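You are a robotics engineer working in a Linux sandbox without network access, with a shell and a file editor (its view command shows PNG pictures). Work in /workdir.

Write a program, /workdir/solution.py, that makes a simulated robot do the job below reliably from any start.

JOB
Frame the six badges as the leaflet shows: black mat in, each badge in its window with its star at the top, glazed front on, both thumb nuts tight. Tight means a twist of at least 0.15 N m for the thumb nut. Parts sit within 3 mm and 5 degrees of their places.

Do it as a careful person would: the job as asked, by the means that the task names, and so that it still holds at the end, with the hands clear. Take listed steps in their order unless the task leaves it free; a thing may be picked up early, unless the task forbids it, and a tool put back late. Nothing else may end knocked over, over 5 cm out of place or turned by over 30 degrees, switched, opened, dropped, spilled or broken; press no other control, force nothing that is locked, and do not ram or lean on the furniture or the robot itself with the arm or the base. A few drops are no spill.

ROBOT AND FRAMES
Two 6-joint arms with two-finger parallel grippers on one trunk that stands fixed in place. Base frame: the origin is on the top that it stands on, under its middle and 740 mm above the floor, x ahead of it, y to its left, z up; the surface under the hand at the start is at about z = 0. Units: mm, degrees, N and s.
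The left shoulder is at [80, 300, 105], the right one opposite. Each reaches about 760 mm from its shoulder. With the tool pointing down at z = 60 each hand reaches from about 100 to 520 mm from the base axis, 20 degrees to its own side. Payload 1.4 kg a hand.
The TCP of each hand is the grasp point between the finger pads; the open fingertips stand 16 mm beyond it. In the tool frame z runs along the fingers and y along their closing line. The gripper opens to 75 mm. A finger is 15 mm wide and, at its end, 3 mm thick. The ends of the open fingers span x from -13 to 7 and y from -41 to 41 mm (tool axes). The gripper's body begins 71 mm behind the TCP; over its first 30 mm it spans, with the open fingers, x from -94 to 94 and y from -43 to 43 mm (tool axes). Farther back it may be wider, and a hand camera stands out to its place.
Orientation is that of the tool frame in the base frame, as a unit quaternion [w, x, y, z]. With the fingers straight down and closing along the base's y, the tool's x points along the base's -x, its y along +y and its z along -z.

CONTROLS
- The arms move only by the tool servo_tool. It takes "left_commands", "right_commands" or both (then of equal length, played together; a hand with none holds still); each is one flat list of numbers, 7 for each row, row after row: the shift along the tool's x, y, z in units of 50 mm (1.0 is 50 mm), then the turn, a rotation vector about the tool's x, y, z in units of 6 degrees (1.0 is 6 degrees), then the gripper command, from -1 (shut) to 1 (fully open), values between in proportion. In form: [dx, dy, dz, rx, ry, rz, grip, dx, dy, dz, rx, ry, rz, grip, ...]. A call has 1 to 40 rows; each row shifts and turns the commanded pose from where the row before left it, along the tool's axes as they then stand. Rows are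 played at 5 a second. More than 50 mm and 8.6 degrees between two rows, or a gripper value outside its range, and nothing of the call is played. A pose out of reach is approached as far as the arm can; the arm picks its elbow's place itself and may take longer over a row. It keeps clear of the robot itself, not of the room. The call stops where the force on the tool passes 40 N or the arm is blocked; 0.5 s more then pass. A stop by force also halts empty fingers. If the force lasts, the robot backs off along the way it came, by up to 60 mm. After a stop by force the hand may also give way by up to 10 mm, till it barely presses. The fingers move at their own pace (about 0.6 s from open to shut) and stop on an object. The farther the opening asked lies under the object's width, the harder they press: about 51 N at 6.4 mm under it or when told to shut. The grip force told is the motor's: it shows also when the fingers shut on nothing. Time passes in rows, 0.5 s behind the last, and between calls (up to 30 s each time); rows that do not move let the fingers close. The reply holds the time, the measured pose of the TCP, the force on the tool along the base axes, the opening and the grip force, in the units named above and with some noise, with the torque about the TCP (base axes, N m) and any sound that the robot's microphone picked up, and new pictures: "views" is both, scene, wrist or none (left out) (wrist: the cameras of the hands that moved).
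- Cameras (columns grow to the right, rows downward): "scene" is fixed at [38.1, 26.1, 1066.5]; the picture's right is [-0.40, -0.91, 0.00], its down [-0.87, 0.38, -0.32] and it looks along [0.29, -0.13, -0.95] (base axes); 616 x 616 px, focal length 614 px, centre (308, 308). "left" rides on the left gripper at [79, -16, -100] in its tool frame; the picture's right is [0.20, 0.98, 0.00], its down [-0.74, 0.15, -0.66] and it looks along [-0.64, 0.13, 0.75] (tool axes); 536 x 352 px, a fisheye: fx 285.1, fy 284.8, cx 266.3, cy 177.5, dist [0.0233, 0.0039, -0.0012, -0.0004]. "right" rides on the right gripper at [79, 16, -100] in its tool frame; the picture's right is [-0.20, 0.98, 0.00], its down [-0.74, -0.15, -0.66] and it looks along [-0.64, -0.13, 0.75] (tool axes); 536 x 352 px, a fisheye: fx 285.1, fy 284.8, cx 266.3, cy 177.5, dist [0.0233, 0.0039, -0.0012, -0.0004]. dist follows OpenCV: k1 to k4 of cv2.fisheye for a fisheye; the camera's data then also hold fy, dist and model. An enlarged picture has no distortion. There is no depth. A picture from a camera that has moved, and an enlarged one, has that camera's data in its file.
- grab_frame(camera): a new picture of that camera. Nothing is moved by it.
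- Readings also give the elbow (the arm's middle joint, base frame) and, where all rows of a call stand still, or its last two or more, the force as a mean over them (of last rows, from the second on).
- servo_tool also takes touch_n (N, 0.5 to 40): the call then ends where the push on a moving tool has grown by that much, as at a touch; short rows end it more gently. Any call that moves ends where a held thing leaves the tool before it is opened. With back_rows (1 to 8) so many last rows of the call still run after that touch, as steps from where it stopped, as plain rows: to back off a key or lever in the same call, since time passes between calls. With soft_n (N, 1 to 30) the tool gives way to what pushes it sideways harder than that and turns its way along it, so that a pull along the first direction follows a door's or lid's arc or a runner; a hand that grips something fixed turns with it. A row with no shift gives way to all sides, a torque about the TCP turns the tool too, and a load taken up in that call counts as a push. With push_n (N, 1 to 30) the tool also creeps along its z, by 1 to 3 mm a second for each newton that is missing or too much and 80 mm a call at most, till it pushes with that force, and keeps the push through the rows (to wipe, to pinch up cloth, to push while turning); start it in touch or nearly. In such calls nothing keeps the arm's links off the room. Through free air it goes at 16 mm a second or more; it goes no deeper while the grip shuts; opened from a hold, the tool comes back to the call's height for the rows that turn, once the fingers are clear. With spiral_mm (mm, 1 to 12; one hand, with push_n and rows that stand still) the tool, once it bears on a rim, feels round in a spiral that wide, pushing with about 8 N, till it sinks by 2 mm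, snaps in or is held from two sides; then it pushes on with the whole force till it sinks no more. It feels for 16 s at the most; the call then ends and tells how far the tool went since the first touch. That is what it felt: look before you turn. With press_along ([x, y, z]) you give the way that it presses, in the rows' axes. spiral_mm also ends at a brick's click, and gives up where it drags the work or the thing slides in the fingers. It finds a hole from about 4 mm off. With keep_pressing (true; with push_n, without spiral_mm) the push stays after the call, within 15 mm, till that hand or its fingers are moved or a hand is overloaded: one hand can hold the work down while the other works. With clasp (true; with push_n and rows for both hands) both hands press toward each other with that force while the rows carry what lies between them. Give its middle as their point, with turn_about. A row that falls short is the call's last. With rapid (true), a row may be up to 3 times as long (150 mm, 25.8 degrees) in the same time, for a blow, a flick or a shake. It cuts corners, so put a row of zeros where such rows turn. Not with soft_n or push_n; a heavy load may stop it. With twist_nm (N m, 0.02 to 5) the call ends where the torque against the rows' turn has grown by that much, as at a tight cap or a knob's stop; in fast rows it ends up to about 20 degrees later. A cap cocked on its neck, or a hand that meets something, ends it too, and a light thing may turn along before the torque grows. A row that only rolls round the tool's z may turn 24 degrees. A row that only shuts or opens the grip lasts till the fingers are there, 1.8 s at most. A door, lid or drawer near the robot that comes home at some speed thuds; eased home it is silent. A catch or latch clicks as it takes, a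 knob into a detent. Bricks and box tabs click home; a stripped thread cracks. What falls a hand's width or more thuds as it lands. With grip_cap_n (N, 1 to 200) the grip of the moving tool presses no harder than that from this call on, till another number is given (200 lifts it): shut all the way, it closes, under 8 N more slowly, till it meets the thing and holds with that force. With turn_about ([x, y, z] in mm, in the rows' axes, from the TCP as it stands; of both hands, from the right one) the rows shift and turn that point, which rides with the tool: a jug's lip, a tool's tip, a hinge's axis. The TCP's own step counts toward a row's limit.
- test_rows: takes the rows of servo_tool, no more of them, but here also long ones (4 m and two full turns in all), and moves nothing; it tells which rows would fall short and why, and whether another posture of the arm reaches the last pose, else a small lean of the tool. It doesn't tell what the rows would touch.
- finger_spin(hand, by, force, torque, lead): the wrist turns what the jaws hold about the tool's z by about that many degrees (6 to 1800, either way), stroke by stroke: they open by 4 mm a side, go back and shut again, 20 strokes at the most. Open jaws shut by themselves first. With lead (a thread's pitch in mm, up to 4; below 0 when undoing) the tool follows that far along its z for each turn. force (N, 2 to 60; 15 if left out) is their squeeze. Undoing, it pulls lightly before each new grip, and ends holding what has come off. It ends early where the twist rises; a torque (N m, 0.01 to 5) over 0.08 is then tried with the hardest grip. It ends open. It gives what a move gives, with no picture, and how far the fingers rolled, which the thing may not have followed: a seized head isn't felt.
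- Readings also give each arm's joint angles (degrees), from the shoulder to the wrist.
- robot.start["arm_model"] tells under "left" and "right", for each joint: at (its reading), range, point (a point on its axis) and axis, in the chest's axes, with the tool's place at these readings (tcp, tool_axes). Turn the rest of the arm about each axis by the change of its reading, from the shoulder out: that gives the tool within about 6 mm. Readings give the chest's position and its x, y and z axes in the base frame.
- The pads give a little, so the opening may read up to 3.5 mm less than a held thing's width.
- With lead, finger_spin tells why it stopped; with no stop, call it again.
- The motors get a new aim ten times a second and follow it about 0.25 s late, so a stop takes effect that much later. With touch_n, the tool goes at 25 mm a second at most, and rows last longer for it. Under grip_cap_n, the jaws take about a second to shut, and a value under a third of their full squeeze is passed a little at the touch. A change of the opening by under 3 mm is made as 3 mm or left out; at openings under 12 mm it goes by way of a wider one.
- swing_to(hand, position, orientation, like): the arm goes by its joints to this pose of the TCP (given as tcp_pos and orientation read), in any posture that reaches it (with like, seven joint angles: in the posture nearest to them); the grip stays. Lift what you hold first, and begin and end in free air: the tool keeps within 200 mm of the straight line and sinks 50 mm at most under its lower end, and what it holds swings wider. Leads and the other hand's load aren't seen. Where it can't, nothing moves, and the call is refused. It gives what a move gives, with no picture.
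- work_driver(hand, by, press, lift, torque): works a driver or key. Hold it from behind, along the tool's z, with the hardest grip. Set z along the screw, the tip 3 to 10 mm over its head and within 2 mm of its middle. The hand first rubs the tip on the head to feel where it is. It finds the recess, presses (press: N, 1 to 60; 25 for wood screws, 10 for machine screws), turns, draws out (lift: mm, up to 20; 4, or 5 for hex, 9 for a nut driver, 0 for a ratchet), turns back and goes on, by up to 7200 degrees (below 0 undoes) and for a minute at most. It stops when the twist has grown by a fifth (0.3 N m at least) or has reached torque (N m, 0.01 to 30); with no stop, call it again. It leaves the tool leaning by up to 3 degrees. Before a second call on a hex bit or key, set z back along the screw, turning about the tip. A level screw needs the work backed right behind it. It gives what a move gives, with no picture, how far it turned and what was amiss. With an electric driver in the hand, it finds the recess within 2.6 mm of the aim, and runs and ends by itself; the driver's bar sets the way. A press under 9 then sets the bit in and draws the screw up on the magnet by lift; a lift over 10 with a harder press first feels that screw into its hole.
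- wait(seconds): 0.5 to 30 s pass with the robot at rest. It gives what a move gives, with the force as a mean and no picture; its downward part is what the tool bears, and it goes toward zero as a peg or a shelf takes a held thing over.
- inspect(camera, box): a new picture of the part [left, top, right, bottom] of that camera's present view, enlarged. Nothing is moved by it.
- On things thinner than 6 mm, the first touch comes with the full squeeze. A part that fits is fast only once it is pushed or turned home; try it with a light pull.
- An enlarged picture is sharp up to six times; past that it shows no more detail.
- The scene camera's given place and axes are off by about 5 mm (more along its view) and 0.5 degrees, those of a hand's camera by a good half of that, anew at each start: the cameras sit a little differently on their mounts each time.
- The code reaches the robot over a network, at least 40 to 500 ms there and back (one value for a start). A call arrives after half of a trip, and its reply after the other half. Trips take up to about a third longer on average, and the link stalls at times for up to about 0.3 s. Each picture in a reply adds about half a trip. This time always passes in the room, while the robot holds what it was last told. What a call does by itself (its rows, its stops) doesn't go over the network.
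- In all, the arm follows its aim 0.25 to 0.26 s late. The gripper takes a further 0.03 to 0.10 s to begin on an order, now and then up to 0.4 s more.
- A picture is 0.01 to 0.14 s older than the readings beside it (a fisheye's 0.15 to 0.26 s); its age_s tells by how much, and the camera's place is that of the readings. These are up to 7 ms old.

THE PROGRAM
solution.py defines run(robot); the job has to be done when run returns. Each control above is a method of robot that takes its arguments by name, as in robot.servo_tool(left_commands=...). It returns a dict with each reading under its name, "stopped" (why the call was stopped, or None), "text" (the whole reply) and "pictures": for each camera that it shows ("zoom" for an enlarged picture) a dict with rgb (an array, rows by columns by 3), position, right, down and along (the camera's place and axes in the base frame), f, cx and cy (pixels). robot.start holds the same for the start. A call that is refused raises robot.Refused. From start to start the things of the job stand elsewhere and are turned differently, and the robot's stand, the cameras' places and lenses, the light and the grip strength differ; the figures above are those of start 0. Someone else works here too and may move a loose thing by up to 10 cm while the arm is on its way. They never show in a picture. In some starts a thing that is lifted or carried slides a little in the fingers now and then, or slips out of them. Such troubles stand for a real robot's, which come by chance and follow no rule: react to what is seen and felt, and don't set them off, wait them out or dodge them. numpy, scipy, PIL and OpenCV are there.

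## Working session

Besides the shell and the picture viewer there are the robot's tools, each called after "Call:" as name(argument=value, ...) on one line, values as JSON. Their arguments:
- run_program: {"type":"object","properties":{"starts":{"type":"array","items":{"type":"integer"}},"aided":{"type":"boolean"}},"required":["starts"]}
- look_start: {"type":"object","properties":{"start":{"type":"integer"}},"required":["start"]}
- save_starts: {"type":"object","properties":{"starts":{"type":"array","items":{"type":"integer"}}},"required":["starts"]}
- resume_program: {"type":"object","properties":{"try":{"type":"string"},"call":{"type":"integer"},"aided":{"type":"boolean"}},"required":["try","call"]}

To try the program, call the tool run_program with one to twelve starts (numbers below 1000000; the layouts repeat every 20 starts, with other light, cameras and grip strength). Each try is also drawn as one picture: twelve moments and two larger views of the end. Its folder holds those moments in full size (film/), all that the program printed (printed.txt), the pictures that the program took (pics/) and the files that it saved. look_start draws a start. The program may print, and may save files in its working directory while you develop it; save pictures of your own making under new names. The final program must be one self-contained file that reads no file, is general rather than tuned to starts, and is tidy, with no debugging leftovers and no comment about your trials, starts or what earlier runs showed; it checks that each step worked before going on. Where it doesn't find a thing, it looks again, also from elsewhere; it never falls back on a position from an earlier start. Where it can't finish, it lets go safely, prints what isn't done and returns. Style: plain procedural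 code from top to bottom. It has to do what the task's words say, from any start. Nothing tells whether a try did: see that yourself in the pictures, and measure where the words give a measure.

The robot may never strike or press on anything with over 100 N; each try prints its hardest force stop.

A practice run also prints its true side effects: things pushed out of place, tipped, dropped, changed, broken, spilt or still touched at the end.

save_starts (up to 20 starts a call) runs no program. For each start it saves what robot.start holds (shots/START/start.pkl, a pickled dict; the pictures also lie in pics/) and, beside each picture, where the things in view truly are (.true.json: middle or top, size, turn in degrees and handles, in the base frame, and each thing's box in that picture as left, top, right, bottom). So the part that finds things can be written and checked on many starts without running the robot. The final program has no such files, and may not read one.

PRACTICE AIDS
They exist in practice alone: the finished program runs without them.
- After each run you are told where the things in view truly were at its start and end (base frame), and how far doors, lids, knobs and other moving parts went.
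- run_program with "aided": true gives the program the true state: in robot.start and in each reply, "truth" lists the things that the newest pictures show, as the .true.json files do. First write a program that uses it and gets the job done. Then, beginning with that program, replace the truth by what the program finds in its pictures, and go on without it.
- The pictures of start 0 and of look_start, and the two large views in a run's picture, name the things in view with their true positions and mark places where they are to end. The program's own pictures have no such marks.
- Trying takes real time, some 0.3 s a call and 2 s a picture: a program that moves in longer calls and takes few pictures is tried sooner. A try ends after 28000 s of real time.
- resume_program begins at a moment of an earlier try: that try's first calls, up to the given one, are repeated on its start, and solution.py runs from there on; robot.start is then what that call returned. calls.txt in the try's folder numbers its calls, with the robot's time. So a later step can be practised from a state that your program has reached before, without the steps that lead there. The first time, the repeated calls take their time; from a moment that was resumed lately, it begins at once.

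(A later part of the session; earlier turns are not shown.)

```bash
cd /workdir; cat src/a_base.py src/b_motion.py
```

```text
"""Frames six badges in the shadow box: mat, badges, glazed front, two thumb nuts.

Units are mm and degrees. A pose is a 4 x 4 matrix in the base frame. A thing's own
frame lies in the middle of its top face, with z up and x toward the top of the picture.
"""
import cv2
import numpy as np
from scipy.optimize import least_squares
from scipy.spatial.transform import Rotation

# The leaflet: the badges in the order of its steps, each with its window's place in the mat.
WINDOWS = {"green": (31, -61), "yellow": (31, 0), "red": (31, 61),
           "orange": (-31, -61), "purple": (-31, 0), "blue": (-31, 61)}
HUES = {"red": 358, "orange": 24, "yellow": 45, "green": 141, "blue": 220, "purple": 273}

# The kit.
FRAME_OUTER, FRAME_INNER, MAT_HALF = (85, 115), (65, 95), (64, 94)
BOX_TOP, BOX_DEPTH, BOARD_TOP, CHAMFER = 27.0, 13.0, 9.0, 1.5
STUD_Y, STUD_HEIGHT, STUD_RADIUS, PITCH = 105.0, 23.0, 3.0, 1.0
STUDS = {"left nut": (0, STUD_Y), "right nut": (0, -STUD_Y)}
WINDOW_RADIUS, BADGE_RADIUS = 23.0, 22.0
NUT_RADIUS, NUT_GRIP, COLLAR_RADIUS, BORE_RADIUS = 11.72, 9.4, 7.0, 3.2
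RING_RADII, STAR_OFFSET, STAR_RADII = (17.4, 18.4), 7.2, (7.4, 2.8)
THICKNESS = {"box": 18.0, "front": 15.0, "mat": 3.0, "badge": 8.0, "nut": 14.0}
SIZES = {"box": 115, "front": 115, "mat": 94, "badge": 22, "nut": 12}  # from the middle to the end

# The robot.
SIDE, OTHER = {"left": 1, "right": -1}, {"left": "right", "right": "left"}
JOINTS = [0, 1, 3, 4, 5, 6]
FRICTION = np.array([0.5, 0.15, 1.2, 1.2, 1.1, 1.0])  # about how far each joint trails its aim
FRICTION_PER_MM = np.array([0, 0.0043, 0, 0, 0, 0])  # the shoulder's grows with the reach
SAG = np.array([0, 0, 0.35, 0, 0, 0])
FINGERTIP, TRUNK_RADIUS = 16.0, 80.0
ROOMY = np.array([2, 2, 11, 7, 2, 2])  # how far the joints keep from their ends where the hand may as well lean
STRETCHED = 35.0  # with the elbow straighter than this, the hand cannot be placed exactly
# For each kind of thing: the opening with which to come down, its width in the grip, and the squeeze.
GRIPS = {"mat": (36, 18, 25), "badge": (57, 44, 25), "front": (40, 20, 50), "nut": (40, 24, 25)}
HOVER = {"mat": 18, "badge": 17, "front": 30, "nut": 28}  # how far above its place a thing is lined up
CLEAR_HEIGHT = 65.0  # above the studs and their nuts, the highest things on the board
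STROKE_ROLL = 112.0  # a stroke on a nut goes from this roll of the tool to its opposite
NUDGES = [(0, 0), (0, 0), (0, 1.2), (0, -1.2), (1.2, 0), (-1.2, 0), (0, 0)]  # aims in turn at a stud
ASKEW = 15.0  # a badge or nut that leans more than this is first set upright
TWIST = 0.3  # N m; twice what the nuts need

robot = None
arms = {}
things = {}  # name -> the pose in which it was last seen
seats = {}  # badge -> its measured pose in the box's frame
approaches = []  # (name, the tool's yaw) of each try to pick a thing up


# ---------------------------------------------------------------- poses

def pose(position=(0, 0, 0), turn=(0, 0, 0)):
    result = np.eye(4)
    result[:3, :3] = cv2.Rodrigues(np.radians(np.array(turn, float)))[0]
    result[:3, 3] = position
    return result


def inverse(frame):
    return np.linalg.inv(frame)


def carry(frame, points):
    return np.asarray(points, float) @ frame[:3, :3].T + frame[:3, 3]


def difference(to, start):
    """The shift and the turn, along the base axes, that lead from start to to."""
    turn = cv2.Rodrigues(to[:3, :3] @ start[:3, :3].T)[0].ravel()
    return np.r_[to[:3, 3] - start[:3, 3], np.degrees(turn)]


def moved(frame, shift=(0, 0, 0), turn=(0, 0, 0)):
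    """The frame shifted along the base axes and turned about its own origin."""
    result = pose(turn=turn) @ frame
    result[:3, 3] = frame[:3, 3] + shift
    return result


def raised(frame, height):
    return moved(frame, (0, 0, height))


def yaw_of(frame):
    return np.degrees(np.arctan2(frame[1, 0], frame[0, 0]))


def tilt_of(frame):
    return np.degrees(np.arccos(np.clip(frame[2, 2], -1, 1)))


def spun_like(frame, other):
    """The frame, turned about its own z to agree best with other."""
    turn = (inverse(frame) @ other)[:2, :2]
    return frame @ pose(turn=(0, 0, np.degrees(np.arctan2(turn[1, 0] - turn[0, 1], turn.trace()))))


def levelled(frame):
    return pose(frame[:3, 3], (0, 0, yaw_of(frame)))


def wrapped(angle, period=360):
    return (angle + period / 2) % period - period / 2


def heading(angle):
    return np.array([np.cos(np.radians(angle)), np.sin(np.radians(angle)), 0.0])


def hand_pose(tips, yaw, tilt=0.0):
    """The tool pointing down with its fingertips at tips. Its camera looks toward yaw,
    and the fingers point forward by tilt."""
    return pose(tips, (0, 0, yaw)) @ pose(turn=(0, 180 - tilt, 0)) @ pose((0, 0, -FINGERTIP))


def kind_of(name):
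    return "badge" if name in WINDOWS else name.split()[-1]


# ---------------------------------------------------------------- the arms' geometry

def set_up_arm(hand):
    start = robot.start
    model, chest = start["arm_model"][hand], np.array(start["chest position"])
    axes = np.array(model["axis"])[JOINTS]
    u, _, vt = np.linalg.svd(np.array(model["tool_axes"]).T)
    rest = pose(np.array(model["tcp"]) + chest)
    rest[:3, :3] = u @ vt
    at = np.array(model["at"])[JOINTS]
    limits = np.array(model["range"], float)[JOINTS]
    limits[2, 0] = STRETCHED
    mount = inverse(rest) @ camera_pose(start["pictures"][hand])
    arms[hand] = {
        "at": at, "range": limits, "rest": rest,
        "points": np.array(model["point"])[JOINTS] + chest,
        "axes": axes / np.linalg.norm(axes, axis=1)[:, None],
        "stated mount": mount, "mount": mount, "offsets": np.zeros(6), "base": np.eye(4),
        "joints": at, "slack": np.zeros(6), "friction": FRICTION, "grip": 1.0, "gap": start[hand + "_finger_gap"],
        "held": None, "in hand": None, "taken from": None, "parked": False,
        "spread": [30, 30, 15, 4, 4, 6]}


def chain(hand, joints):
    """The tool's pose as the robot reads it at these joint angles, and its Jacobian."""
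    arm, frame, axes, points = arms[hand], np.eye(4), [], []
    for axis, point, angle in zip(arm["axes"], arm["points"], joints - arm["at"]):
        axes.append(frame[:3, :3] @ axis)
        points.append(carry(frame, point))
        link = pose(turn=axis * angle)
        link[:3, 3] = point - link[:3, :3] @ point
        frame = frame @ link
    frame = frame @ arm["rest"]
    shifts = np.radians(np.cross(axes, frame[:3, 3] - np.array(points)))
    return frame, np.hstack([shifts, axes]).T


def unchain(hand, frame, joints):
    """The joint angles at which the robot reads this pose, or None."""
    for _ in range(30):
        now, jacobian = chain(hand, joints)
        error = difference(frame, now)
        if np.abs(error).max() < 2e-3:
            return joints
        step = np.linalg.solve(jacobian.T @ jacobian + 1e-4 * np.eye(6), jacobian.T @ error)
        joints = joints + step * min(1.0, 25 / np.abs(step).max())
    return None


def tool(hand, joints=None):
    """Where the tool truly is, after calibration."""
    arm = arms[hand]
    return arm["base"] @ chain(hand, (arm["joints"] if joints is None else joints) + arm["offsets"])[0]


def bearing(hand, point):
    """The direction and the distance of a point from the arm's upright axis."""
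    x, y = point[:2] - carry(arms[hand]["base"], arms[hand]["points"][0])[:2]
    return np.degrees(np.arctan2(y, x)), np.hypot(x, y)


def solve(hand, frame, margin=2.0):
    """The joint readings that truly bring the tool to this pose, or None if it is out of reach."""
    arm = arms[hand]
    frame = inverse(arm["base"]) @ frame
    azimuth = np.degrees(np.arctan2(*(carry(frame, (0, 0, -150)) - arm["points"][0])[1::-1]))
    ahead, aside, up = frame[:3, 2] @ pose(turn=(0, 0, azimuth))[:3, :3]
    pitch, swing = np.degrees([np.arctan2(ahead, -up), np.arcsin(aside)])
    guess = np.array([azimuth * arm["axes"][0, 2], 25, 90, 65 - pitch, 90 + swing * arm["axes"][4, 0], 0])
    guess[5] = -yaw_of(inverse(chain(hand, guess)[0]) @ frame) * arm["axes"][5, 2]
    joints = unchain(hand, frame, guess)
    if joints is None:
        return None
    joints = joints - arm["offsets"]
    low, high = arm["range"].T
    return joints if np.all((joints > low + margin) & (joints < high - margin)) else None


def leeway(hand, frame):
    """How far the joints stay from their ends in this pose."""
    joints = solve(hand, frame)
    return 0 if joints is None else np.abs(arms[hand]["range"].T - joints).min()


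def solve_leaning(hand, frame, margin=2.0):
    """As solve, but the fingers may point outward as far as the reach demands."""
    outward = heading(bearing(hand, frame[:3, 3])[0] - 90)
    for lean in range(0, 41, 1):
        joints = solve(hand, moved(frame, turn=outward * lean), margin)
        if joints is not None:
            return joints
    raise RuntimeError(f"the {hand} hand cannot reach {frame[:3, 3].round()}")


# ---------------------------------------------------------------- moving

def take_readings(reply):
    for hand, arm in arms.items():
        w, *vector = reply[hand + "_orientation"]
        size = max(np.linalg.norm(vector), 1e-9)
        frame = pose(reply[hand + "_tcp_pos"], np.array(vector) / size * np.degrees(2 * np.arctan2(size, w)))
        read = np.array(reply[hand + "_joint angles"])[JOINTS]
        joints = unchain(hand, frame, read)
        arm["joints"] = read if joints is None else joints
        arm["gap"] = reply[hand + "_finger_gap"]
    return reply


def send(hand, rows, **options):
    for first in range(0, len(rows), 40):
        commands = [float(value) for row in rows[first:first + 40] for value in (*row, arms[hand]["grip"])]
        reply = take_readings(robot.servo_tool(**{hand + "_commands": commands}, **options))
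        if reply["stopped"]:
            arms[hand]["slack"] = SAG / FRICTION
            break
    return reply


def aim_for(hand, joints):
    """The commanded pose under which the joints, trailing by their friction, stand at these angles."""
    arm = arms[hand]
    reach = bearing(hand, carry(tool(hand, joints), (0, 0, -100)))[1]
    return chain(hand, joints - SAG + arm["slack"] * (arm["friction"] + FRICTION_PER_MM * reach))[0]


def follow(hand, path, **options):
    """Leads the joints through path."""
    arm, rows = arms[hand], []
    joints = arm["joints"]
    aim = aim_for(hand, joints)
    for goal in path:
        arm["slack"] = np.where(np.abs(goal - joints) > 0.01, np.sign(goal - joints), arm["slack"])
        step = difference(aim_for(hand, goal), aim)
        count = int(max(np.linalg.norm(step[:3]) / 48, np.linalg.norm(step[3:]) / 8.3)) + 1
        for _ in range(count):
            rows.append(np.r_[step[:3] @ aim[:3, :3] / 50, step[3:] @ aim[:3, :3] / 6] / count)
            aim = moved(aim, step[:3] / count, step[3:] / count)
        joints = goal
    arm["parked"] = False
    return send(hand, rows, **options)


def line(hand, start, end, stride, margin=2.0):
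    """Joint angles along the straight way between two poses, stride mm apart."""
    step = difference(end, start)
    count = int(max(np.linalg.norm(step[:3]) / stride, np.linalg.norm(step[3:5]) / 5)) + 1
    return [solve_leaning(hand, moved(start, step[:3] * share, step[3:] * share), margin)
            for share in np.linspace(0, 1, count + 1)[1:]]


def underhang(hand, frame):
    """How far the fingertips, or what they hold, reach below the TCP in this pose."""
    arm = arms[hand]
    points = [(-7, 0, FINGERTIP), (7, 0, FINGERTIP)]
    if arm["held"]:
        points = np.vstack([points, carry(arm["in hand"], np.vstack(solids(arm["held"])))])
    return frame[2, 3] - carry(frame, points)[:, 2].min()


def travel(hand, goal):
    """Goes to goal up, across and down, with the other hand out of the way."""
    if not arms[OTHER[hand]]["parked"]:
        park(OTHER[hand])
    go_over(hand, goal)


def go_over(hand, goal):
    start, margin = tool(hand), 2.0 if arms[hand]["held"] else ROOMY
    ends = [raised(frame, max(0, CLEAR_HEIGHT + underhang(hand, frame) - frame[2, 3])) for frame in (start, goal)]
    step = difference(goal, start)
    if np.linalg.norm(step[:2]) < 15 and np.linalg.norm(step[3:]) < 10:
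        path = line(hand, start, goal, 8, margin)
    else:
        path = line(hand, start, ends[0], 12, margin)
        first, last = path[-1], solve_leaning(hand, ends[1], margin)
        count = int(max(np.linalg.norm(step[:2]) / 28, np.abs(last - first).max() / 7)) + 1
        for share in np.linspace(0, 1, count + 1)[1:]:
            between = tool(hand, first + share * (last - first))
            between[:3, 3] = ends[0][:3, 3] + share * (ends[1][:3, 3] - ends[0][:3, 3])
            path.append(solve_leaning(hand, between, margin))
        path += line(hand, ends[1], goal, 12, margin)
    expect_free(follow(hand, path + path[-1:]))
    if np.linalg.norm(difference(tool(hand, path[-1]), tool(hand))[:3]) > 30:
        unwind(hand)
        raise RuntimeError(f"the {hand} hand did not arrive")


def unwind(hand):
    """Frees an arm that has lost touch with its aim, by sending its joints to a pose above where it stands."""
    joints = solve_leaning(hand, raised(tool(hand), 70), ROOMY)
    frame = chain(hand, joints)[0]
    orientation = np.roll(Rotation.from_matrix(frame[:3, :3]).as_quat(), 1)
    take_readings(robot.swing_to(hand=hand, position=frame[:3, 3].tolist(), orientation=orientation.tolist(),
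                                 like=np.insert(joints, 2, 0).tolist()))


def expect_free(reply):
    if reply["stopped"]:
        raise RuntimeError(f"a move was stopped: {reply['stopped']}")


def park(hand):
    go_over(hand, hand_pose((270, SIDE[hand] * 390, 100), SIDE[hand] * 15))
    arms[hand]["parked"] = True


def feel_friction(hand):
    """Rocks all joints to and fro. What they lose of each swing is twice the friction not yet allowed for."""
    arm, losses = arms[hand], []
    middle = arm["joints"]
    for side in (1, -1, 1, -1, 1, -1, 1):
        goal = middle + side * np.array([1, 1, -1, 1.5, 1.5, 1.5])
        expect_free(follow(hand, np.linspace(arm["joints"], goal, 9)[1:]))
        losses.append(np.sign(goal - middle) * (goal - arm["joints"]))
    arm["friction"] = arm["friction"] + np.clip(np.mean(losses[1:], 0) / 2, -0.5, 0.5)


def settle(hand, goal, within, tries, lever=0):
    """Brings the tool exactly to goal. Every joint backs off and comes in slowly from the side
    from which it will go on down, so that friction and backlash are the same each time."""
    arm = arms[hand]
    joints = solve_leaning(hand, goal, 3.0)
    down = np.linalg.solve(chain(hand, joints + arm["offsets"])[1], [0, 0, -1, 0, 0, 0])
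    back = np.where(np.abs(down) > 0.02, np.sign(down), 1) * [0.8, 0.6, 0.7, 0.7, 0.8, 1.0]
    blocked = 0
    for attempt in range(tries):
        end = joints if attempt < 2 else (joints + arm["joints"]) / 2
        path = line(hand, tool(hand), tool(hand, end - back), 8)
        expect_free(follow(hand, path + [end - back * share for share in (1, 0.9, 0.7, 0.5, 0.3, 0.15, 0.05, 0)]))
        error = difference(tool(hand, joints), tool(hand))
        blocked = blocked + 1 if attempt > 0 and error[2] < -3.5 else 0
        if blocked > 1:
            raise RuntimeError(f"something is in the way of the {hand} hand")
        if np.hypot(np.linalg.norm(error[:2]), lever * np.radians(error[5])) < within and abs(error[2]) < within + 1.2:
            break
    return error


def sink(hand, height, stride=2.0, **options):
    """Moves straight down (or up) until the TCP is at this height."""
    start = tool(hand)
    path = line(hand, start, raised(start, height - start[2, 3]), stride)
    for joints in path:
        joints[[0, 4, 5]] = arms[hand]["joints"][[0, 4, 5]]
    return follow(hand, path, **options)


def set_gap(hand, gap, force=None):
    arms[hand]["grip"] = float(np.clip(gap / 37.5 - 1, -1, 1))
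    options = {"grip_cap_n": force} if force else {}
    return send(hand, [np.zeros(6)] * 2, **options)
```

```bash
cd /workdir; cat src/c_vision.py
```

```text
# ---------------------------------------------------------------- pictures

def camera_pose(picture):
    u, _, vt = np.linalg.svd(np.array([picture["right"], picture["down"], picture["along"]]).T)
    frame = pose(picture["position"])
    frame[:3, :3] = u @ vt
    return frame


def project(picture, points):
    """Pixel places and depths of points in an enlarged picture."""
    local = carry(inverse(picture["pose"]), points)
    depth = np.maximum(local[..., 2], 1.0)
    return local[..., :2] / depth[..., None] * picture["f"] + (picture["cx"], picture["cy"]), depth


def sample(image, places):
    places = np.clip(places, -1e4, 1e4).astype(np.float32)
    return cv2.remap(image, places[..., 0], places[..., 1], cv2.INTER_LINEAR)


def zoom_box(camera, points):
    """The part of the camera's plain view that holds these points."""
    data = robot.start["pictures"][camera]
    frame = camera_pose(data) if camera == "scene" else tool(camera) @ arms[camera]["mount"]
    local = carry(inverse(frame), points)
    aside = np.hypot(local[:, 0], local[:, 1]) + 1e-9
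    angle = np.arctan2(aside, local[:, 2])
    spread = angle * (1 + data["dist"][0] * angle ** 2) if "dist" in data else np.tan(np.minimum(angle, 1.4))
    places = local[:, :2] * (data["f"] * spread / aside)[:, None] + (data["cx"], data["cy"])
    size = np.array(data["rgb"].shape[1::-1])
    border = np.array([0 if camera == "scene" else 45, 0])
    low = np.clip(places.min(0), border, size - border - 40)
    high = np.clip(places.max(0), low + 40, size - border)
    return [int(value) for value in (*low, *high)]


def look(camera, points):
    """An enlarged picture of these points, with its true pose and the pixels that the hand leaves free."""
    picture = dict(robot.inspect(camera=camera, box=zoom_box(camera, points))["pictures"]["zoom"])
    picture["pose"] = camera_pose(picture)
    picture["free"] = np.pad(np.ones(np.array(picture["rgb"].shape[:2]) - 8, np.float32), 4)
    picture["colour"] = cv2.GaussianBlur(picture["rgb"].astype(np.float32), (0, 0), 0.7)
    if camera != "scene":
        arm = arms[camera]
        picture["pose"] = tool(camera) @ arm["mount"]
        cover(picture, tool(camera), gripper_solids(arm["gap"]))
    return picture


def cover(picture, frame, pieces):
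    """Marks what these convex pieces hide."""
    free = picture["free"].copy()
    for corners in pieces:
        places, _ = project(picture, carry(frame, corners))
        cv2.fillConvexPoly(free, cv2.convexHull(np.clip(places, -2e4, 2e4).astype(np.int32)), 0)
    picture["free"] = free


def block(x, y, z):
    return np.array([(a, b, c) for a in x for b in y for c in z], float)


def gripper_solids(gap):
    pieces = [block((-40, 10), (-52, 52), (-100, -68))]
    for side in (-1, 1):
        tip = block((-8, 8), side * (gap / 2 + np.array([-1, 4.5])), (17,))
        middle = block((-36, 9), side * (gap / 2 + np.array([-1, 12])), (-22,))
        root = block((-36, 10), side * (gap / 2 + np.array([-1, 24])), (-50, -72))
        pieces += [np.vstack([tip, middle]), np.vstack([middle, root])]
    return pieces


# ---------------------------------------------------------------- what the things look like

def arc(radius, z=0.0, centre=(0, 0), count=40):
    """Points of a circle, with their tangents."""
    angle = (np.arange(count) + 0.5) * 2 * np.pi / count
    cos, sin = np.cos(angle), np.sin(angle)
    return np.c_[centre[0] + radius * cos, centre[1] + radius * sin, np.full(count, z), -sin, cos, 0 * cos]


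def stretch(start, end, count):
    """Points of a straight edge, with their tangents."""
    start, along = np.array(start, float), np.subtract(end, start)
    shares = (np.arange(count) + 1.0) / (count + 1)
    return np.c_[start + np.outer(shares, along), np.tile(along / np.linalg.norm(along), (count, 1))]


def reverse(edge):
    return edge * [1, 1, 1, -1, -1, -1]


def rectangle(half, z=0.0, count=30):
    corners = [(x * half[0], y * half[1], z) for x, y in ((-1, -1), (1, -1), (1, 1), (-1, 1), (-1, -1))]
    return np.vstack([stretch(start, end, count) for start, end in zip(corners, corners[1:])])


def star_corners():
    angle = np.arange(10) * np.pi / 5
    radius = np.tile(STAR_RADII, 5)
    return np.c_[STAR_OFFSET + radius * np.cos(angle), radius * np.sin(angle), np.zeros(10)]


def solids(name):
    """Convex pieces that enclose a thing."""
    kind = kind_of(name)
    heights = (0, -THICKNESS[kind])
    if kind == "mat":
        return [block((-65, 65), (-95, 95), heights)]
    if kind in ("box", "front"):
        return [block(x, y, heights) for side in (-1, 1) for x, y in (
            ((side * 64, side * 86), (-116, 116)), ((-86, 86), (side * 94, side * 116)))]
    radius = BADGE_RADIUS if kind == "badge" else NUT_RADIUS
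    return [np.vstack([arc(radius + 0.5, z, count=16)[:, :3] for z in heights])]


def outward(edge):
    return np.c_[edge[:, 4], -edge[:, 3], edge[:, 5]]


def facing(edge, eye):
    """How far the upright face under each point of an edge is turned toward the eye, from -1 to 1."""
    sight = eye - edge[:, :3]
    return (sight * outward(edge)).sum(1) / np.linalg.norm(sight, axis=1)


def silhouette(radius, top, bottom, eye):
    """The outer edge of an upright cylinder."""
    rim, foot, side = arc(radius, top), arc(radius, bottom), facing(arc(radius, top), eye)
    flank = radius * heading(np.degrees(np.arctan2(eye[1], eye[0])) + 90)
    count = int((top - bottom) * 0.6 * side.max())
    return np.vstack([rim[side < 0] if eye[2] > top else reverse(rim[side > 0]),
                      foot[side > 0.1] if eye[2] > bottom else reverse(foot[side < 0]),
                      stretch(flank + (0, 0, bottom), flank + (0, 0, top), max(count, 0)),
                      stretch((0, 0, top) - flank, (0, 0, bottom) - flank, max(count, 0))])


def beside(edge, radius, top, bottom, eye):
    """The points of an edge that show neither before nor behind an upright cylinder."""
    sight = eye - edge[:, :3]
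    ends = np.sort((np.array([top, bottom]) - edge[:, 2:3]) / (sight[:, 2:] + 1e-9))
    share = np.clip(-(edge[:, :2] * sight[:, :2]).sum(1) / (sight[:, :2] ** 2).sum(1), *ends.T)
    return edge[np.linalg.norm(edge[:, :2] + share[:, None] * sight[:, :2], axis=1) > radius + 0.3]


def nut_outline(eye):
    head, collar = (NUT_RADIUS, -0.5, -NUT_GRIP), (COLLAR_RADIUS, -NUT_GRIP, -THICKNESS["nut"])
    edges = [beside(silhouette(*head, eye), *collar, eye), beside(silhouette(*collar, eye), *head, eye)]
    rim, slope = arc(NUT_RADIUS, -0.5), eye[2] / np.linalg.norm(eye)
    bore = arc(BORE_RADIUS, 0 if slope > 0 else -THICKNESS["nut"], count=30)
    if abs(slope) > 0.3:
        edges.append((bore if slope > 0 else reverse(bore))[facing(bore, eye) < 0.1])
    if slope > 0.6:
        edges.append(reverse(rim[facing(rim, eye) > 0.2]))
    return np.vstack(edges)


def outline(shape, eye):
    """The edges that show from eye, in the thing's frame, each with the marked side on its left.
    A badge has three shapes: its "ring", the whole print of a "badge", and the plain disc of its colour."""
    if shape in ("box", "front"):
        edge = np.vstack([rectangle(FRAME_OUTER), reverse(rectangle(FRAME_INNER))])
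        edge = edge[np.abs(facing(edge, eye) - 0.07) > 0.08]
        chamfer_shows = ((eye - edge[:, :3]) * (outward(edge) + (0, 0, 1))).sum(1) > 0
        edge[:, :3] -= CHAMFER * np.where(chamfer_shows[:, None], (0, 0, 1), outward(edge))
        return edge
    if shape == "mat":
        windows = [reverse(arc(WINDOW_RADIUS, -0.6, middle)) for middle in WINDOWS.values()]
        edge = np.vstack([rectangle(MAT_HALF, -0.6), *windows])
        return edge[facing(edge, eye) < 0]
    if shape == "window":
        edge = reverse(arc(WINDOW_RADIUS, -0.6, count=120))
        return edge[facing(edge, eye) < 0]
    if shape == "nut":
        return nut_outline(eye)
    if shape in HUES:
        return silhouette(BADGE_RADIUS, -2, -THICKNESS["badge"], eye)
    if shape == "stud":
        tip, flank = arc(STUD_RADIUS, -1.5), STUD_RADIUS * heading(np.degrees(np.arctan2(eye[1], eye[0])) + 90)
        return np.vstack([tip[facing(tip, eye) < 0], stretch(flank - (0, 0, 5), flank - (0, 0, 1.5), 8),
                          stretch(-flank - (0, 0, 1.5), -flank - (0, 0, 5), 8)])
    if shape == "display":
        edge = outline("badge", eye)
        return np.vstack([np.c_[carry(seat, edge[:, :3]), edge[:, 3:] @ seat[:3, :3].T] for seat in seats.values()])
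    ring = [arc(RING_RADII[1], count=60), reverse(arc(RING_RADII[0], count=60))]
    star = star_corners()
    points = [stretch(start, end, 3) for start, end in zip(star, np.roll(star, -1, 0))]
    return np.vstack(ring + (points if shape == "badge" else []))


def marking(colour, shape):
    """A grey picture in which the marked side of a shape's edges is the brighter one."""
    red, green, blue = np.moveaxis(colour, 2, 0)
    if shape in ("box", "front"):
        return np.log(blue + 20) * 2 + 8 * (blue - green) / (red + green + blue + 30)
    if shape in ("mat", "window"):
        return -np.log(red + green + 20)
    if shape in ("nut", "stud"):
        return np.log((red + 8) / (blue + 8)) * 2
    if shape in HUES:
        tint = np.cos(np.radians(HUES[shape] - np.array([0, 120, 240], np.float32)))
        return np.log(colour + 12) @ tint
    if shape == "badge":
        return 1.3 * (colour.min(2) + 5) / (colour.max(2) + 25)
    return colour.min(2) / 100


# ---------------------------------------------------------------- measuring a pose from edges

def find_edges(picture, grey, points, tangents, reach):
    """Searches across each expected edge. Gives the places found, the search directions and the contrasts."""
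    places, depth = project(picture, points)
    along = project(picture, points + 0.1 * tangents)[0] - places
    along /= np.linalg.norm(along, axis=1)[:, None] + 1e-9
    across = np.c_[-along[:, 1], along[:, 0]]
    span = np.clip(reach * picture["f"] / depth, 2, 70)[:, None]
    steps = np.arange(-np.ceil(span.max()) - 3, np.ceil(span.max()) + 3.1, 0.5)
    lanes = [places[:, None] + steps[:, None] * across[:, None] + side * along[:, None] for side in (-1.5, 0, 1.5)]
    colour = sum(sample(picture["colour"], lane) for lane in lanes) / 3
    level = sum(sample(grey, lane) for lane in lanes) / 3
    free = sample(picture["free"], lanes[1]) > 0.99
    contrast = (level[:, :-8] - level[:, 8:]) * (free[:, :-8] & free[:, 8:])
    steep = np.maximum(np.linalg.norm(colour[:, 2:-6] - colour[:, 6:-2], axis=2), 30 * (level[:, 2:-6] - level[:, 6:-2]))
    steps = steps[4:-4]
    score = steep * np.clip(contrast / 0.2, 0, 1) * (1 - 0.5 * (steps / span) ** 2) * (np.abs(steps) <= span)
    row, best = np.arange(len(points)), np.clip(score.argmax(1), 1, len(steps) - 2)
    before, peak, after = (steep[row, best + k] for k in (-1, 0, 1))
    offset = steps[best] + 0.25 * np.clip((before - after) / np.minimum(before - 2 * peak + after, -1e-6), -2, 2)
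    shows = free[:, len(steps) // 2 + 4] & (depth > 20)
    return places + offset[:, None] * across, across, shows, np.where(score[row, best] > 4, contrast[row, best], 0)


def fit(pictures, shape, guess, spread, reach):
    """Refines a guessed pose, good to about spread, on the edges within reach mm of it.
    Gives the pose and the share of the expected edges that it agrees with."""
    greys = [marking(picture["colour"], shape) for picture in pictures]
    frame, doubt = guess, np.diag(1 / np.array(spread, float) ** 2)
    for stage in [reach * 0.6 ** k for k in range(12) if reach * 0.6 ** k > 0.5] + [0.5, 0.4]:
        found = []
        for picture, grey in zip(pictures, greys):
            edge = outline(shape, carry(inverse(frame), picture["pose"][:3, 3]))
            places, across, shows, contrast = find_edges(
                picture, grey, carry(frame, edge[:, :3]), edge[:, 3:] @ frame[:3, :3].T, stage)
            found.append((picture, edge[shows, :3], places[shows], across[shows], contrast[shows] > 0.1))
        for _ in range(4):
            normal, pull, agreed = doubt.copy(), doubt @ difference(guess, frame), []
            for picture, points, places, across, sharp in found:
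                points = carry(frame, points)
                now, depth = project(picture, points)
                miss = ((places - now) * across).sum(1)
                lean = ((now - (picture["cx"], picture["cy"])) * across).sum(1)
                slope = np.c_[across * picture["f"], -lean] / depth[:, None] @ picture["pose"][:3, :3].T
                rows = np.c_[slope, np.radians(np.cross(points - frame[:3, 3], slope))]
                tolerance = np.maximum(0.5, 0.3 * stage * picture["f"] / depth)
                weight = sharp / (tolerance ** 2 + miss ** 2) / 4
                normal += rows.T @ (rows * weight[:, None])
                pull += rows.T @ (weight * miss)
                agreed.append(sharp & (np.abs(miss) < 2 * tolerance))
            step = np.linalg.solve(normal, pull)
            frame = moved(frame, step[:3], step[3:])
    agreed = np.concatenate(agreed)
    return frame, agreed.sum() / max(len(agreed), 0.3 * len(edge))


def measure(pictures, shape, guess, spread, reach):
    """As fit, but if few edges agree it also searches farther afield, and closer by."""
    best = fit(pictures, shape, guess, spread, reach)
    for doubt, scale in ((2, 2.2), (1, 0.4)):
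        if best[1] < 0.85:
            other = fit(pictures, shape, guess, doubt * np.array(spread), scale * reach)
            best = other if other[1] > best[1] + 0.05 else best
    return best


# ---------------------------------------------------------------- spotting things in a view from above

def from_above(picture, image, centre, half, step):
    """The image as it would show from straight above on the level plane through centre."""
    axis = np.arange(-half, half + 0.01, step)
    grid = np.stack(np.meshgrid(axis, axis, [0], indexing="ij"), -1)[:, :, 0] + centre
    places, depth = project(picture, grid)
    blur = np.clip(0.35 * step * picture["f"] / depth[len(axis) // 2, len(axis) // 2], 0.3, 3)
    free = sample(picture["free"], places) * (depth > 20)
    return sample(cv2.GaussianBlur(image, (0, 0), blur), places), free, grid


def stencil(kind, step, yaw):
    """Where a thing turned by yaw shows its mark, and where it does not."""
    size = 160 if kind in ("box", "front", "mat") else 23 if kind in ("badge", "nut") else 32
    axis = np.arange(-(size // step), size // step + 1) * step
    x, y = np.meshgrid(axis, axis, indexing="ij")
    radius = np.hypot(x, y)
    cos, sin, _ = heading(yaw)
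    x, y = np.abs(x * cos + y * sin), np.abs(y * cos - x * sin)
    if kind == "badge":
        return np.abs(radius - np.mean(RING_RADII)) < 0.8, np.abs(radius - 22) < 1
    if kind == "nut":
        return radius < 11, np.abs(radius - 19) < 4
    if kind in HUES:
        return radius < 20, np.abs(radius - 28) < 3
    if kind == "mat":
        inside = np.minimum(MAT_HALF[0] - x, MAT_HALF[1] - y)
        window = np.hypot(x - 31, np.minimum(y, np.abs(y - 61)))
        return (inside > 0) & (window > WINDOW_RADIUS), (window < WINDOW_RADIUS - 3) | (np.abs(inside + 8) < 6)
    rail = np.abs(np.minimum(FRAME_OUTER[0] - x, FRAME_OUTER[1] - y) - 10)
    return rail < 10, (rail > 12) & (rail < 26)


def mark_from_above(picture, kind, centre, half, step):
    colour, free, grid = from_above(picture, picture["colour"], centre, half, step)
    red, green, blue = np.moveaxis(colour, 2, 0)
    if kind == "badge":
        white = cv2.morphologyEx(colour.min(2), cv2.MORPH_TOPHAT, np.ones((5, 5)))
        mark = np.clip(cv2.dilate(white, np.ones((3, 3))) / 50, 0, 1)
    elif kind == "nut" or kind in HUES:
        tint = marking(colour, kind)
        ground = cv2.medianBlur(np.uint8(np.clip(tint * 60, 90 if kind == "nut" else 12, 255)), 81) / 60
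        mark = np.clip((tint - ground - 0.15) / 0.3, 0, 1)
    elif kind == "mat":
        mark = np.clip((120 - colour.max(2)) / 50, 0, 1) * np.clip((45 - np.abs(red - blue)) / 20, 0, 1)
    else:
        mark = np.clip(np.maximum(20 * (np.minimum(red, blue) - green) / (red + green + blue + 30),
                                  (blue - 225) / 20), 0, 1)
    return mark.astype(np.float32), free.astype(np.float32), grid


def candidates(picture, kind, centre, half, count):
    """The likeliest poses of things of this kind, at the height of centre and within half of it."""
    step, margin, yaws = (0.7, 25, [0]) if kind in ("badge", "nut") else (1.5, 40, [0])
    if kind in ("box", "front", "mat"):
        step, margin, yaws = 3.0, 130, range(-90, 90, 4)
    mark, free, grid = mark_from_above(picture, kind, centre, half + margin, step)
    scores = []
    for yaw in yaws:
        marked, plain = ((part / part.sum()).astype(np.float32) for part in stencil(kind, step, yaw))
        scores.append(cv2.filter2D((1.5 * mark - 0.5) * free, -1, marked, borderType=cv2.BORDER_CONSTANT)
                      - cv2.filter2D(mark * free, -1, plain, borderType=cv2.BORDER_CONSTANT))
    score, turn = np.max(scores, 0), np.argmax(scores, 0)
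    score[np.abs(grid - centre).max(2) > half] = 0
    result = []
    for _ in range(count):
        best = np.unravel_index(score.argmax(), score.shape)
        if score[best] < 0.1:
            break
        result.append(pose(grid[best], (0, 0, yaws[turn[best]])))
        score[np.linalg.norm(grid - grid[best], axis=2) < margin] = 0
    return result
```

```bash
cd /workdir; cat src/d_find.py
```

```text
# ---------------------------------------------------------------- recognising things

def face(picture, frame, points):
    """The colours at points of a thing's top face, and whether they show."""
    places = project(picture, carry(frame, points))[0][None]
    return sample(picture["colour"], places)[0], sample(picture["free"], places)[0] > 0.99


def disc_points(radius, step):
    axis = np.arange(-radius, radius + 0.01, step)
    points = block(axis, axis, [0])
    return points[np.hypot(points[:, 0], points[:, 1]) < radius]


def read_badge(picture, frame):
    """The badge's colour, the turn of its star, and how well star and lettering match the face."""
    points = disc_points(16.5, 0.5)
    colours, shows = face(picture, frame, points)
    if shows.mean() < 0.5:
        return None, 0, 0
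    colours, (x, y, _) = colours[shows], points[shows].T
    white, turns = colours.min(1), np.arange(0, 360, 3)[:, None]
    up, aside = (np.cos(np.radians(turn)) * x + np.sin(np.radians(turn)) * y for turn in (turns, turns + 90))
    from_point = np.abs(wrapped(np.degrees(np.arctan2(aside, up - STAR_OFFSET)), 72))
    star = np.hypot(up - STAR_OFFSET, aside) * np.interp(from_point, (0, 36), 1 / np.array(STAR_RADII)) < 1
    rows = np.vstack([white, star + 0.55 * ((np.abs(up + 5) < 4) & (np.abs(aside) < 12))])
    glare = np.linalg.qr(np.c_[x * 0 + 1, x, y, x * x, x * y, y * y])[0]
    rows = rows - rows @ glare @ glare.T
    scores = rows[1:] @ rows[0] / np.linalg.norm(rows[1:], axis=1) / np.hypot(np.linalg.norm(rows[0]), 200)
    ground = np.median(colours[white <= np.percentile(white, 30)], axis=0)
    hue, saturation, _ = cv2.cvtColor(ground[None, None] / 255, cv2.COLOR_RGB2HSV)[0, 0]
    name = min(HUES, key=lambda colour: abs(wrapped(hue - HUES[colour])))
    return name if saturation > 0.25 else None, turns[scores.argmax(), 0], scores.max()


def has_right_inside(picture, kind, frame):
    """Tells the two frames apart: the box shows its pale floor or the black mat, the front shows dim glass."""
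    web = np.vstack([block([0], range(-80, 81, 8), [-10]), block(range(-56, 57, 8), (-30.5, 30.5), [-10])])
    inside, shows = face(picture, frame, web)
    rail, rail_shows = face(picture, frame, rectangle((75, 105))[:, :3])
    if shows.sum() < 8 or rail_shows.sum() < 10:
        return False
    low, middle = np.percentile(inside[shows, 1], (30, 50)) / np.median(rail[rail_shows, 1])
    return low > 0.32 if kind == "front" else low < 0.32 or middle > 0.83


def recognise_badge(picture, guess, spread):
    frame, share = fit([picture], "ring", guess, spread, 3)
    name, turn, match = read_badge(picture, frame) if share > 0.6 else (None, 0, 0)
    if not name or match < 0.4:
        return None, None
    return name, fit([picture], "badge", frame @ pose(turn=(0, 0, turn)), spread, 0.8)[0]


def best_fit(picture, shape, guesses, spread, reach):
    return max((fit([picture], shape, guess, spread, reach) for guess in guesses), key=lambda result: result[1])


def recognise_disc(picture, name, guess, spread):
    """A badge that leans or lies on its face is first found by its colour."""
    spread = (*spread[:3], 12, 12, 1)
    frame, share = measure([picture], name, guess, spread, 5)
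    if 0.2 < share < 0.8:
        guesses = [frame] + [moved(guess, (0, 0, 5), 35 * heading(angle)) for angle in range(0, 360, 45)]
        frame, share = best_fit(picture, name, guesses, spread, 6)
    colour, _, match = read_badge(picture, frame)
    if share < 0.5 or colour != name:
        return None, None
    found = recognise_badge(picture, frame, spread)
    if found[0] or match > 0.25 or share < 0.7:
        return found
    return name, fit([picture], name, frame @ pose((0, 0, -10), (180, 0, 0)), spread, 3)[0]


def recognise_nut(picture, guess, spread):
    """A nut may also lean on its collar, lie on its side or stand on its head."""
    frame, share = fit([picture], "nut", guess, spread, 5)
    if 0.2 < share < 0.88:
        turns = [tilt * heading(angle) for tilt in (44, 90) for angle in range(0, 360, 30)] + [(180, 0, 0)]
        middle = frame @ pose((0, 0, -5)) if share > 0.4 else guess
        guesses = [middle @ pose(turn=turn) @ pose((0, 0, 5)) for turn in turns]
        other, its_share = best_fit(picture, "nut", guesses, (*spread[:3], 3, 3, 15), 4)
        if its_share > max(0.78, share + 0.08):
            return "nut", other
    return ("nut", frame) if share > 0.6 else (None, None)


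def recognise_board(picture, kind, guess, spread):
    """The box, the front or the mat. The last two may lean on something, and the mat's windows repeat."""
    frame, share = measure([picture], kind, guess, spread, 12)
    if kind != "box" and 0.3 < share < 0.85:
        guesses = [moved(guess, (0, 0, 22), 13 * heading(angle)) for angle in range(0, 360, 45)]
        guesses += [frame @ pose((0, y, 0)) for y in (-61, 61) if kind == "mat"]
        other = best_fit(picture, kind, guesses, (20, 20, 12, 5, 5, 6), 16)
        frame, share = other if other[1] > max(0.75, share + 0.1) else (frame, share)
    if share < (0.7 if kind == "mat" else 0.6) or (kind != "mat" and not has_right_inside(picture, kind, frame)):
        return None, None
    if kind == "front" and np.all(np.abs(difference(frame, things["box"])[:3]) < (20, 20, 8)):
        return None, None
    return kind, frame @ pose(turn=(0, 0, wrapped(yaw_of(frame), 180) - yaw_of(frame)))


def recognise(picture, kind, guess, spread):
    """Measures a candidate. Gives its name and pose, or two Nones if it is not of that kind."""
    if kind == "badge":
        return recognise_badge(picture, guess, spread)
    if kind == "nut":
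        return recognise_nut(picture, guess, spread)
    if kind in HUES:
        return recognise_disc(picture, kind, guess, spread)
    return recognise_board(picture, kind, guess, spread)


def spot(picture, name, centre, half, spread):
    """Looks for a thing within half of centre and notes it, with any other badge that shows."""
    kind, seen = kind_of(name), False
    heights = {"badge": (centre[2], 23, 11), "nut": (centre[2], 30, 12, 52)}.get(kind, (centre[2], centre[2] - 12))
    for mounted in STUDS.keys() & things.keys() if kind == "nut" else ():
        cover(picture, things[mounted], [2.2 * piece for piece in solids(mounted)])
    for shape in dict.fromkeys((kind, name)):
        for height in heights:
            for guess in candidates(picture, shape, np.r_[centre[:2], height], half, 6 if shape in ("badge", "nut") else 2):
                if seen and shape != "badge":
                    break
                found, frame = recognise(picture, shape, guess, spread)
                if found:
                    things[found], seen = frame, seen or found == name
            if seen:
                return True
    return False


def around(centre, radius):
    return arc(radius, centre[2], centre[:2], 12)[:, :3]


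def nearest_hand(point):
    return min(arms, key=lambda hand: bearing(hand, point)[1])


def view_pose(hand, centre, roll=0.0, height=100.0):
    """A pose from which the hand's camera looks down on centre, clear of the leaflet behind the box."""
    azimuth, distance = bearing(hand, centre)
    tips = np.r_[centre[:2], height] - heading(azimuth) * (distance - np.clip(distance, 190, 490))
    if "box" in things:
        tips[0] = min(tips[0], things["box"][0, 3] + 125)
    return hand_pose(tips, azimuth + roll)


def look_for(hand, name, centre, half, roll=0.0):
    if arms[hand]["gap"] < 70:
        set_gap(hand, 75)
    travel(hand, view_pose(hand, centre, roll))
    size = half + (25 if kind_of(name) in ("badge", "nut") else 110)
    picture = look(hand, around(centre, size))
    return any(spot(picture, name, centre, within, arms[hand]["spread"])
               for within in ((35, half) if name == "nut" else (half,)))


def look_again(name):
    """Looks with a hand's camera around the place where the thing was last seen, and forgets that place if in vain."""
    centre = things.pop(name)[:3, 3]
    return look_for(nearest_hand(centre), name, centre, 110)


def search(name):
    """Finds a thing: where it was last seen, then with the scene camera, then hand over the whole table."""
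    height = {"box": BOX_TOP, "front": 34}.get(name, 22)
    if name in things and look_again(name):
        return
    middle = things["box"][:2, 3] if "box" in things else (330, 0)
    likely = {"box": 0, "front": 260, "nut": 260}.get(name, -260)
    for y in sorted((-260, 0, 260), key=lambda y: abs(y - likely)):
        for hand in arms:
            if not arms[hand]["parked"]:
                park(hand)
        centre = np.array([middle[0], middle[1] + y, height], float)
        if spot(look("scene", around(centre, 260)), name, centre, 230, [40, 40, 10, 1, 1, 6]) and look_again(name):
            return
    grid = [(x, y) for y in range(-390, 391, 130) for x in (-30, 100, -160)]
    for roll in (0, 60):
        for x, y in sorted(grid, key=lambda place: abs(place[1] - likely)):
            centre = np.array([max(170, middle[0] + x), middle[1] + y, height], float)
            hand = nearest_hand(centre)
            if look_for(hand, name, centre, 110, roll * SIDE[hand]):
                return
    raise RuntimeError(f"the {name} is nowhere to be seen")


# ---------------------------------------------------------------- calibration on the box

def fingertip_sightings(hand):
    """Each fingertip's apex in the tool frame, with the ray along which the camera sees it."""
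    arm, frame = arms[hand], tool(hand)
    apexes = [np.array([6.7, side * (arm["gap"] / 2 + 1.55), 15]) for side in (-1, 1)]
    picture = look(hand, carry(frame, block((-3, 17), (-50, 50), [15])))
    brightness, result = picture["colour"].max(2), []
    for apex in apexes:
        up = np.cross((0, 1, 0), apex - arm["mount"][:3, 3])
        aside, along = np.meshgrid(np.arange(-9, 9, 0.1), np.arange(-14, 10, 0.1))
        points = apex + aside[..., None] * (0, 1, 0) + along[..., None] * up / np.linalg.norm(up)
        patch = sample(brightness, project(picture, carry(frame, points))[0])
        finger, ground = np.percentile(patch[:40], 10), np.median(patch)
        _, labels, boxes, _ = cv2.connectedComponentsWithStats(np.uint8(patch < 0.6 * finger + 0.4 * ground))
        dark = labels == 1 + boxes[1:, 4].argmax()
        top = np.flatnonzero(dark.sum(1) >= 5).max()
        if ground > 1.5 * finger and 30 < top < len(patch) - 5 and dark[top - 14:top - 4].sum() < 400:
            seen = points[top, int(round(np.nonzero(dark[top - 14:top - 4])[1].mean()))]
            ray = carry(inverse(arm["mount"]), seen)
            result.append((apex, ray / np.linalg.norm(ray)))
    return result


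def adjust(hand, views, tips):
    """Fits the joints' zero points, the arm's footing and the camera's mount. Gives each view's misfit."""
    arm = arms[hand]
    usual = np.array([3] * 6 + [30, 30, 10, 0.5, 0.5] + [3, 3, 3, 0.3, 0.3, 0.3])

    def misfits(values):
        arm["offsets"], arm["base"] = values[:6], pose(values[6:9], (*values[9:11], 0))
        arm["mount"] = moved(arm["stated mount"], values[11:14], values[14:17])
        result = [difference(tool(hand, joints) @ arm["mount"] @ seen, things["box"]) / [1, 1, 0.7, 0.2, 0.2, 0.2]
                  for joints, seen in views]
        result += [np.cross(carry(inverse(arm["mount"]), apex), ray) / 0.15 for apex, ray in tips]
        return np.concatenate(result + [values / usual])

    best = least_squares(misfits, np.zeros(len(usual)), loss="soft_l1", f_scale=2)
    return np.abs(misfits(best.x)[:6 * len(views)]).reshape(-1, 6).max(1)


def calibrate(hand):
    """The joints read some degrees wrong, so the hand first measures itself against the box and its own fingers."""
    arm, views, tips = arms[hand], [], []
    for back, roll, height in ((0, 0, 110), (-10, 75, 85), (-20, -75, 110), (70, 20, 135), (-45, 0, 70),
                               (20, 40, 120), (20, -40, 90), (0, -20, 130)):
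        box = things["box"]
        centre = box[:3, 3]
        travel(hand, view_pose(hand, centre - heading(bearing(hand, centre)[0]) * back, roll, height))
        if len(tips) < 4:
            tips += fingertip_sightings(hand)
        picture = look(hand, carry(box, rectangle((100, 130))[:, :3]))
        if spot(picture, "box", centre, 30 if views else 90, [30, 30, 15, 4, 4, 6]):
            views.append((arm["joints"], inverse(picture["pose"]) @ things["box"]))
            things["box"] = box
            misfits = adjust(hand, views, tips)
            if len(views) >= 4 and misfits.max() > 5:
                del views[misfits.argmax()]
                adjust(hand, views, tips)
        if len(views) >= 5 and len(tips) >= 2:
            break
    if len(views) < 4 or len(tips) < 2:
        raise RuntimeError(f"the {hand} hand could not be calibrated")
    arm["spread"] = [20, 20, 6, 1.5, 1.5, 6]
```

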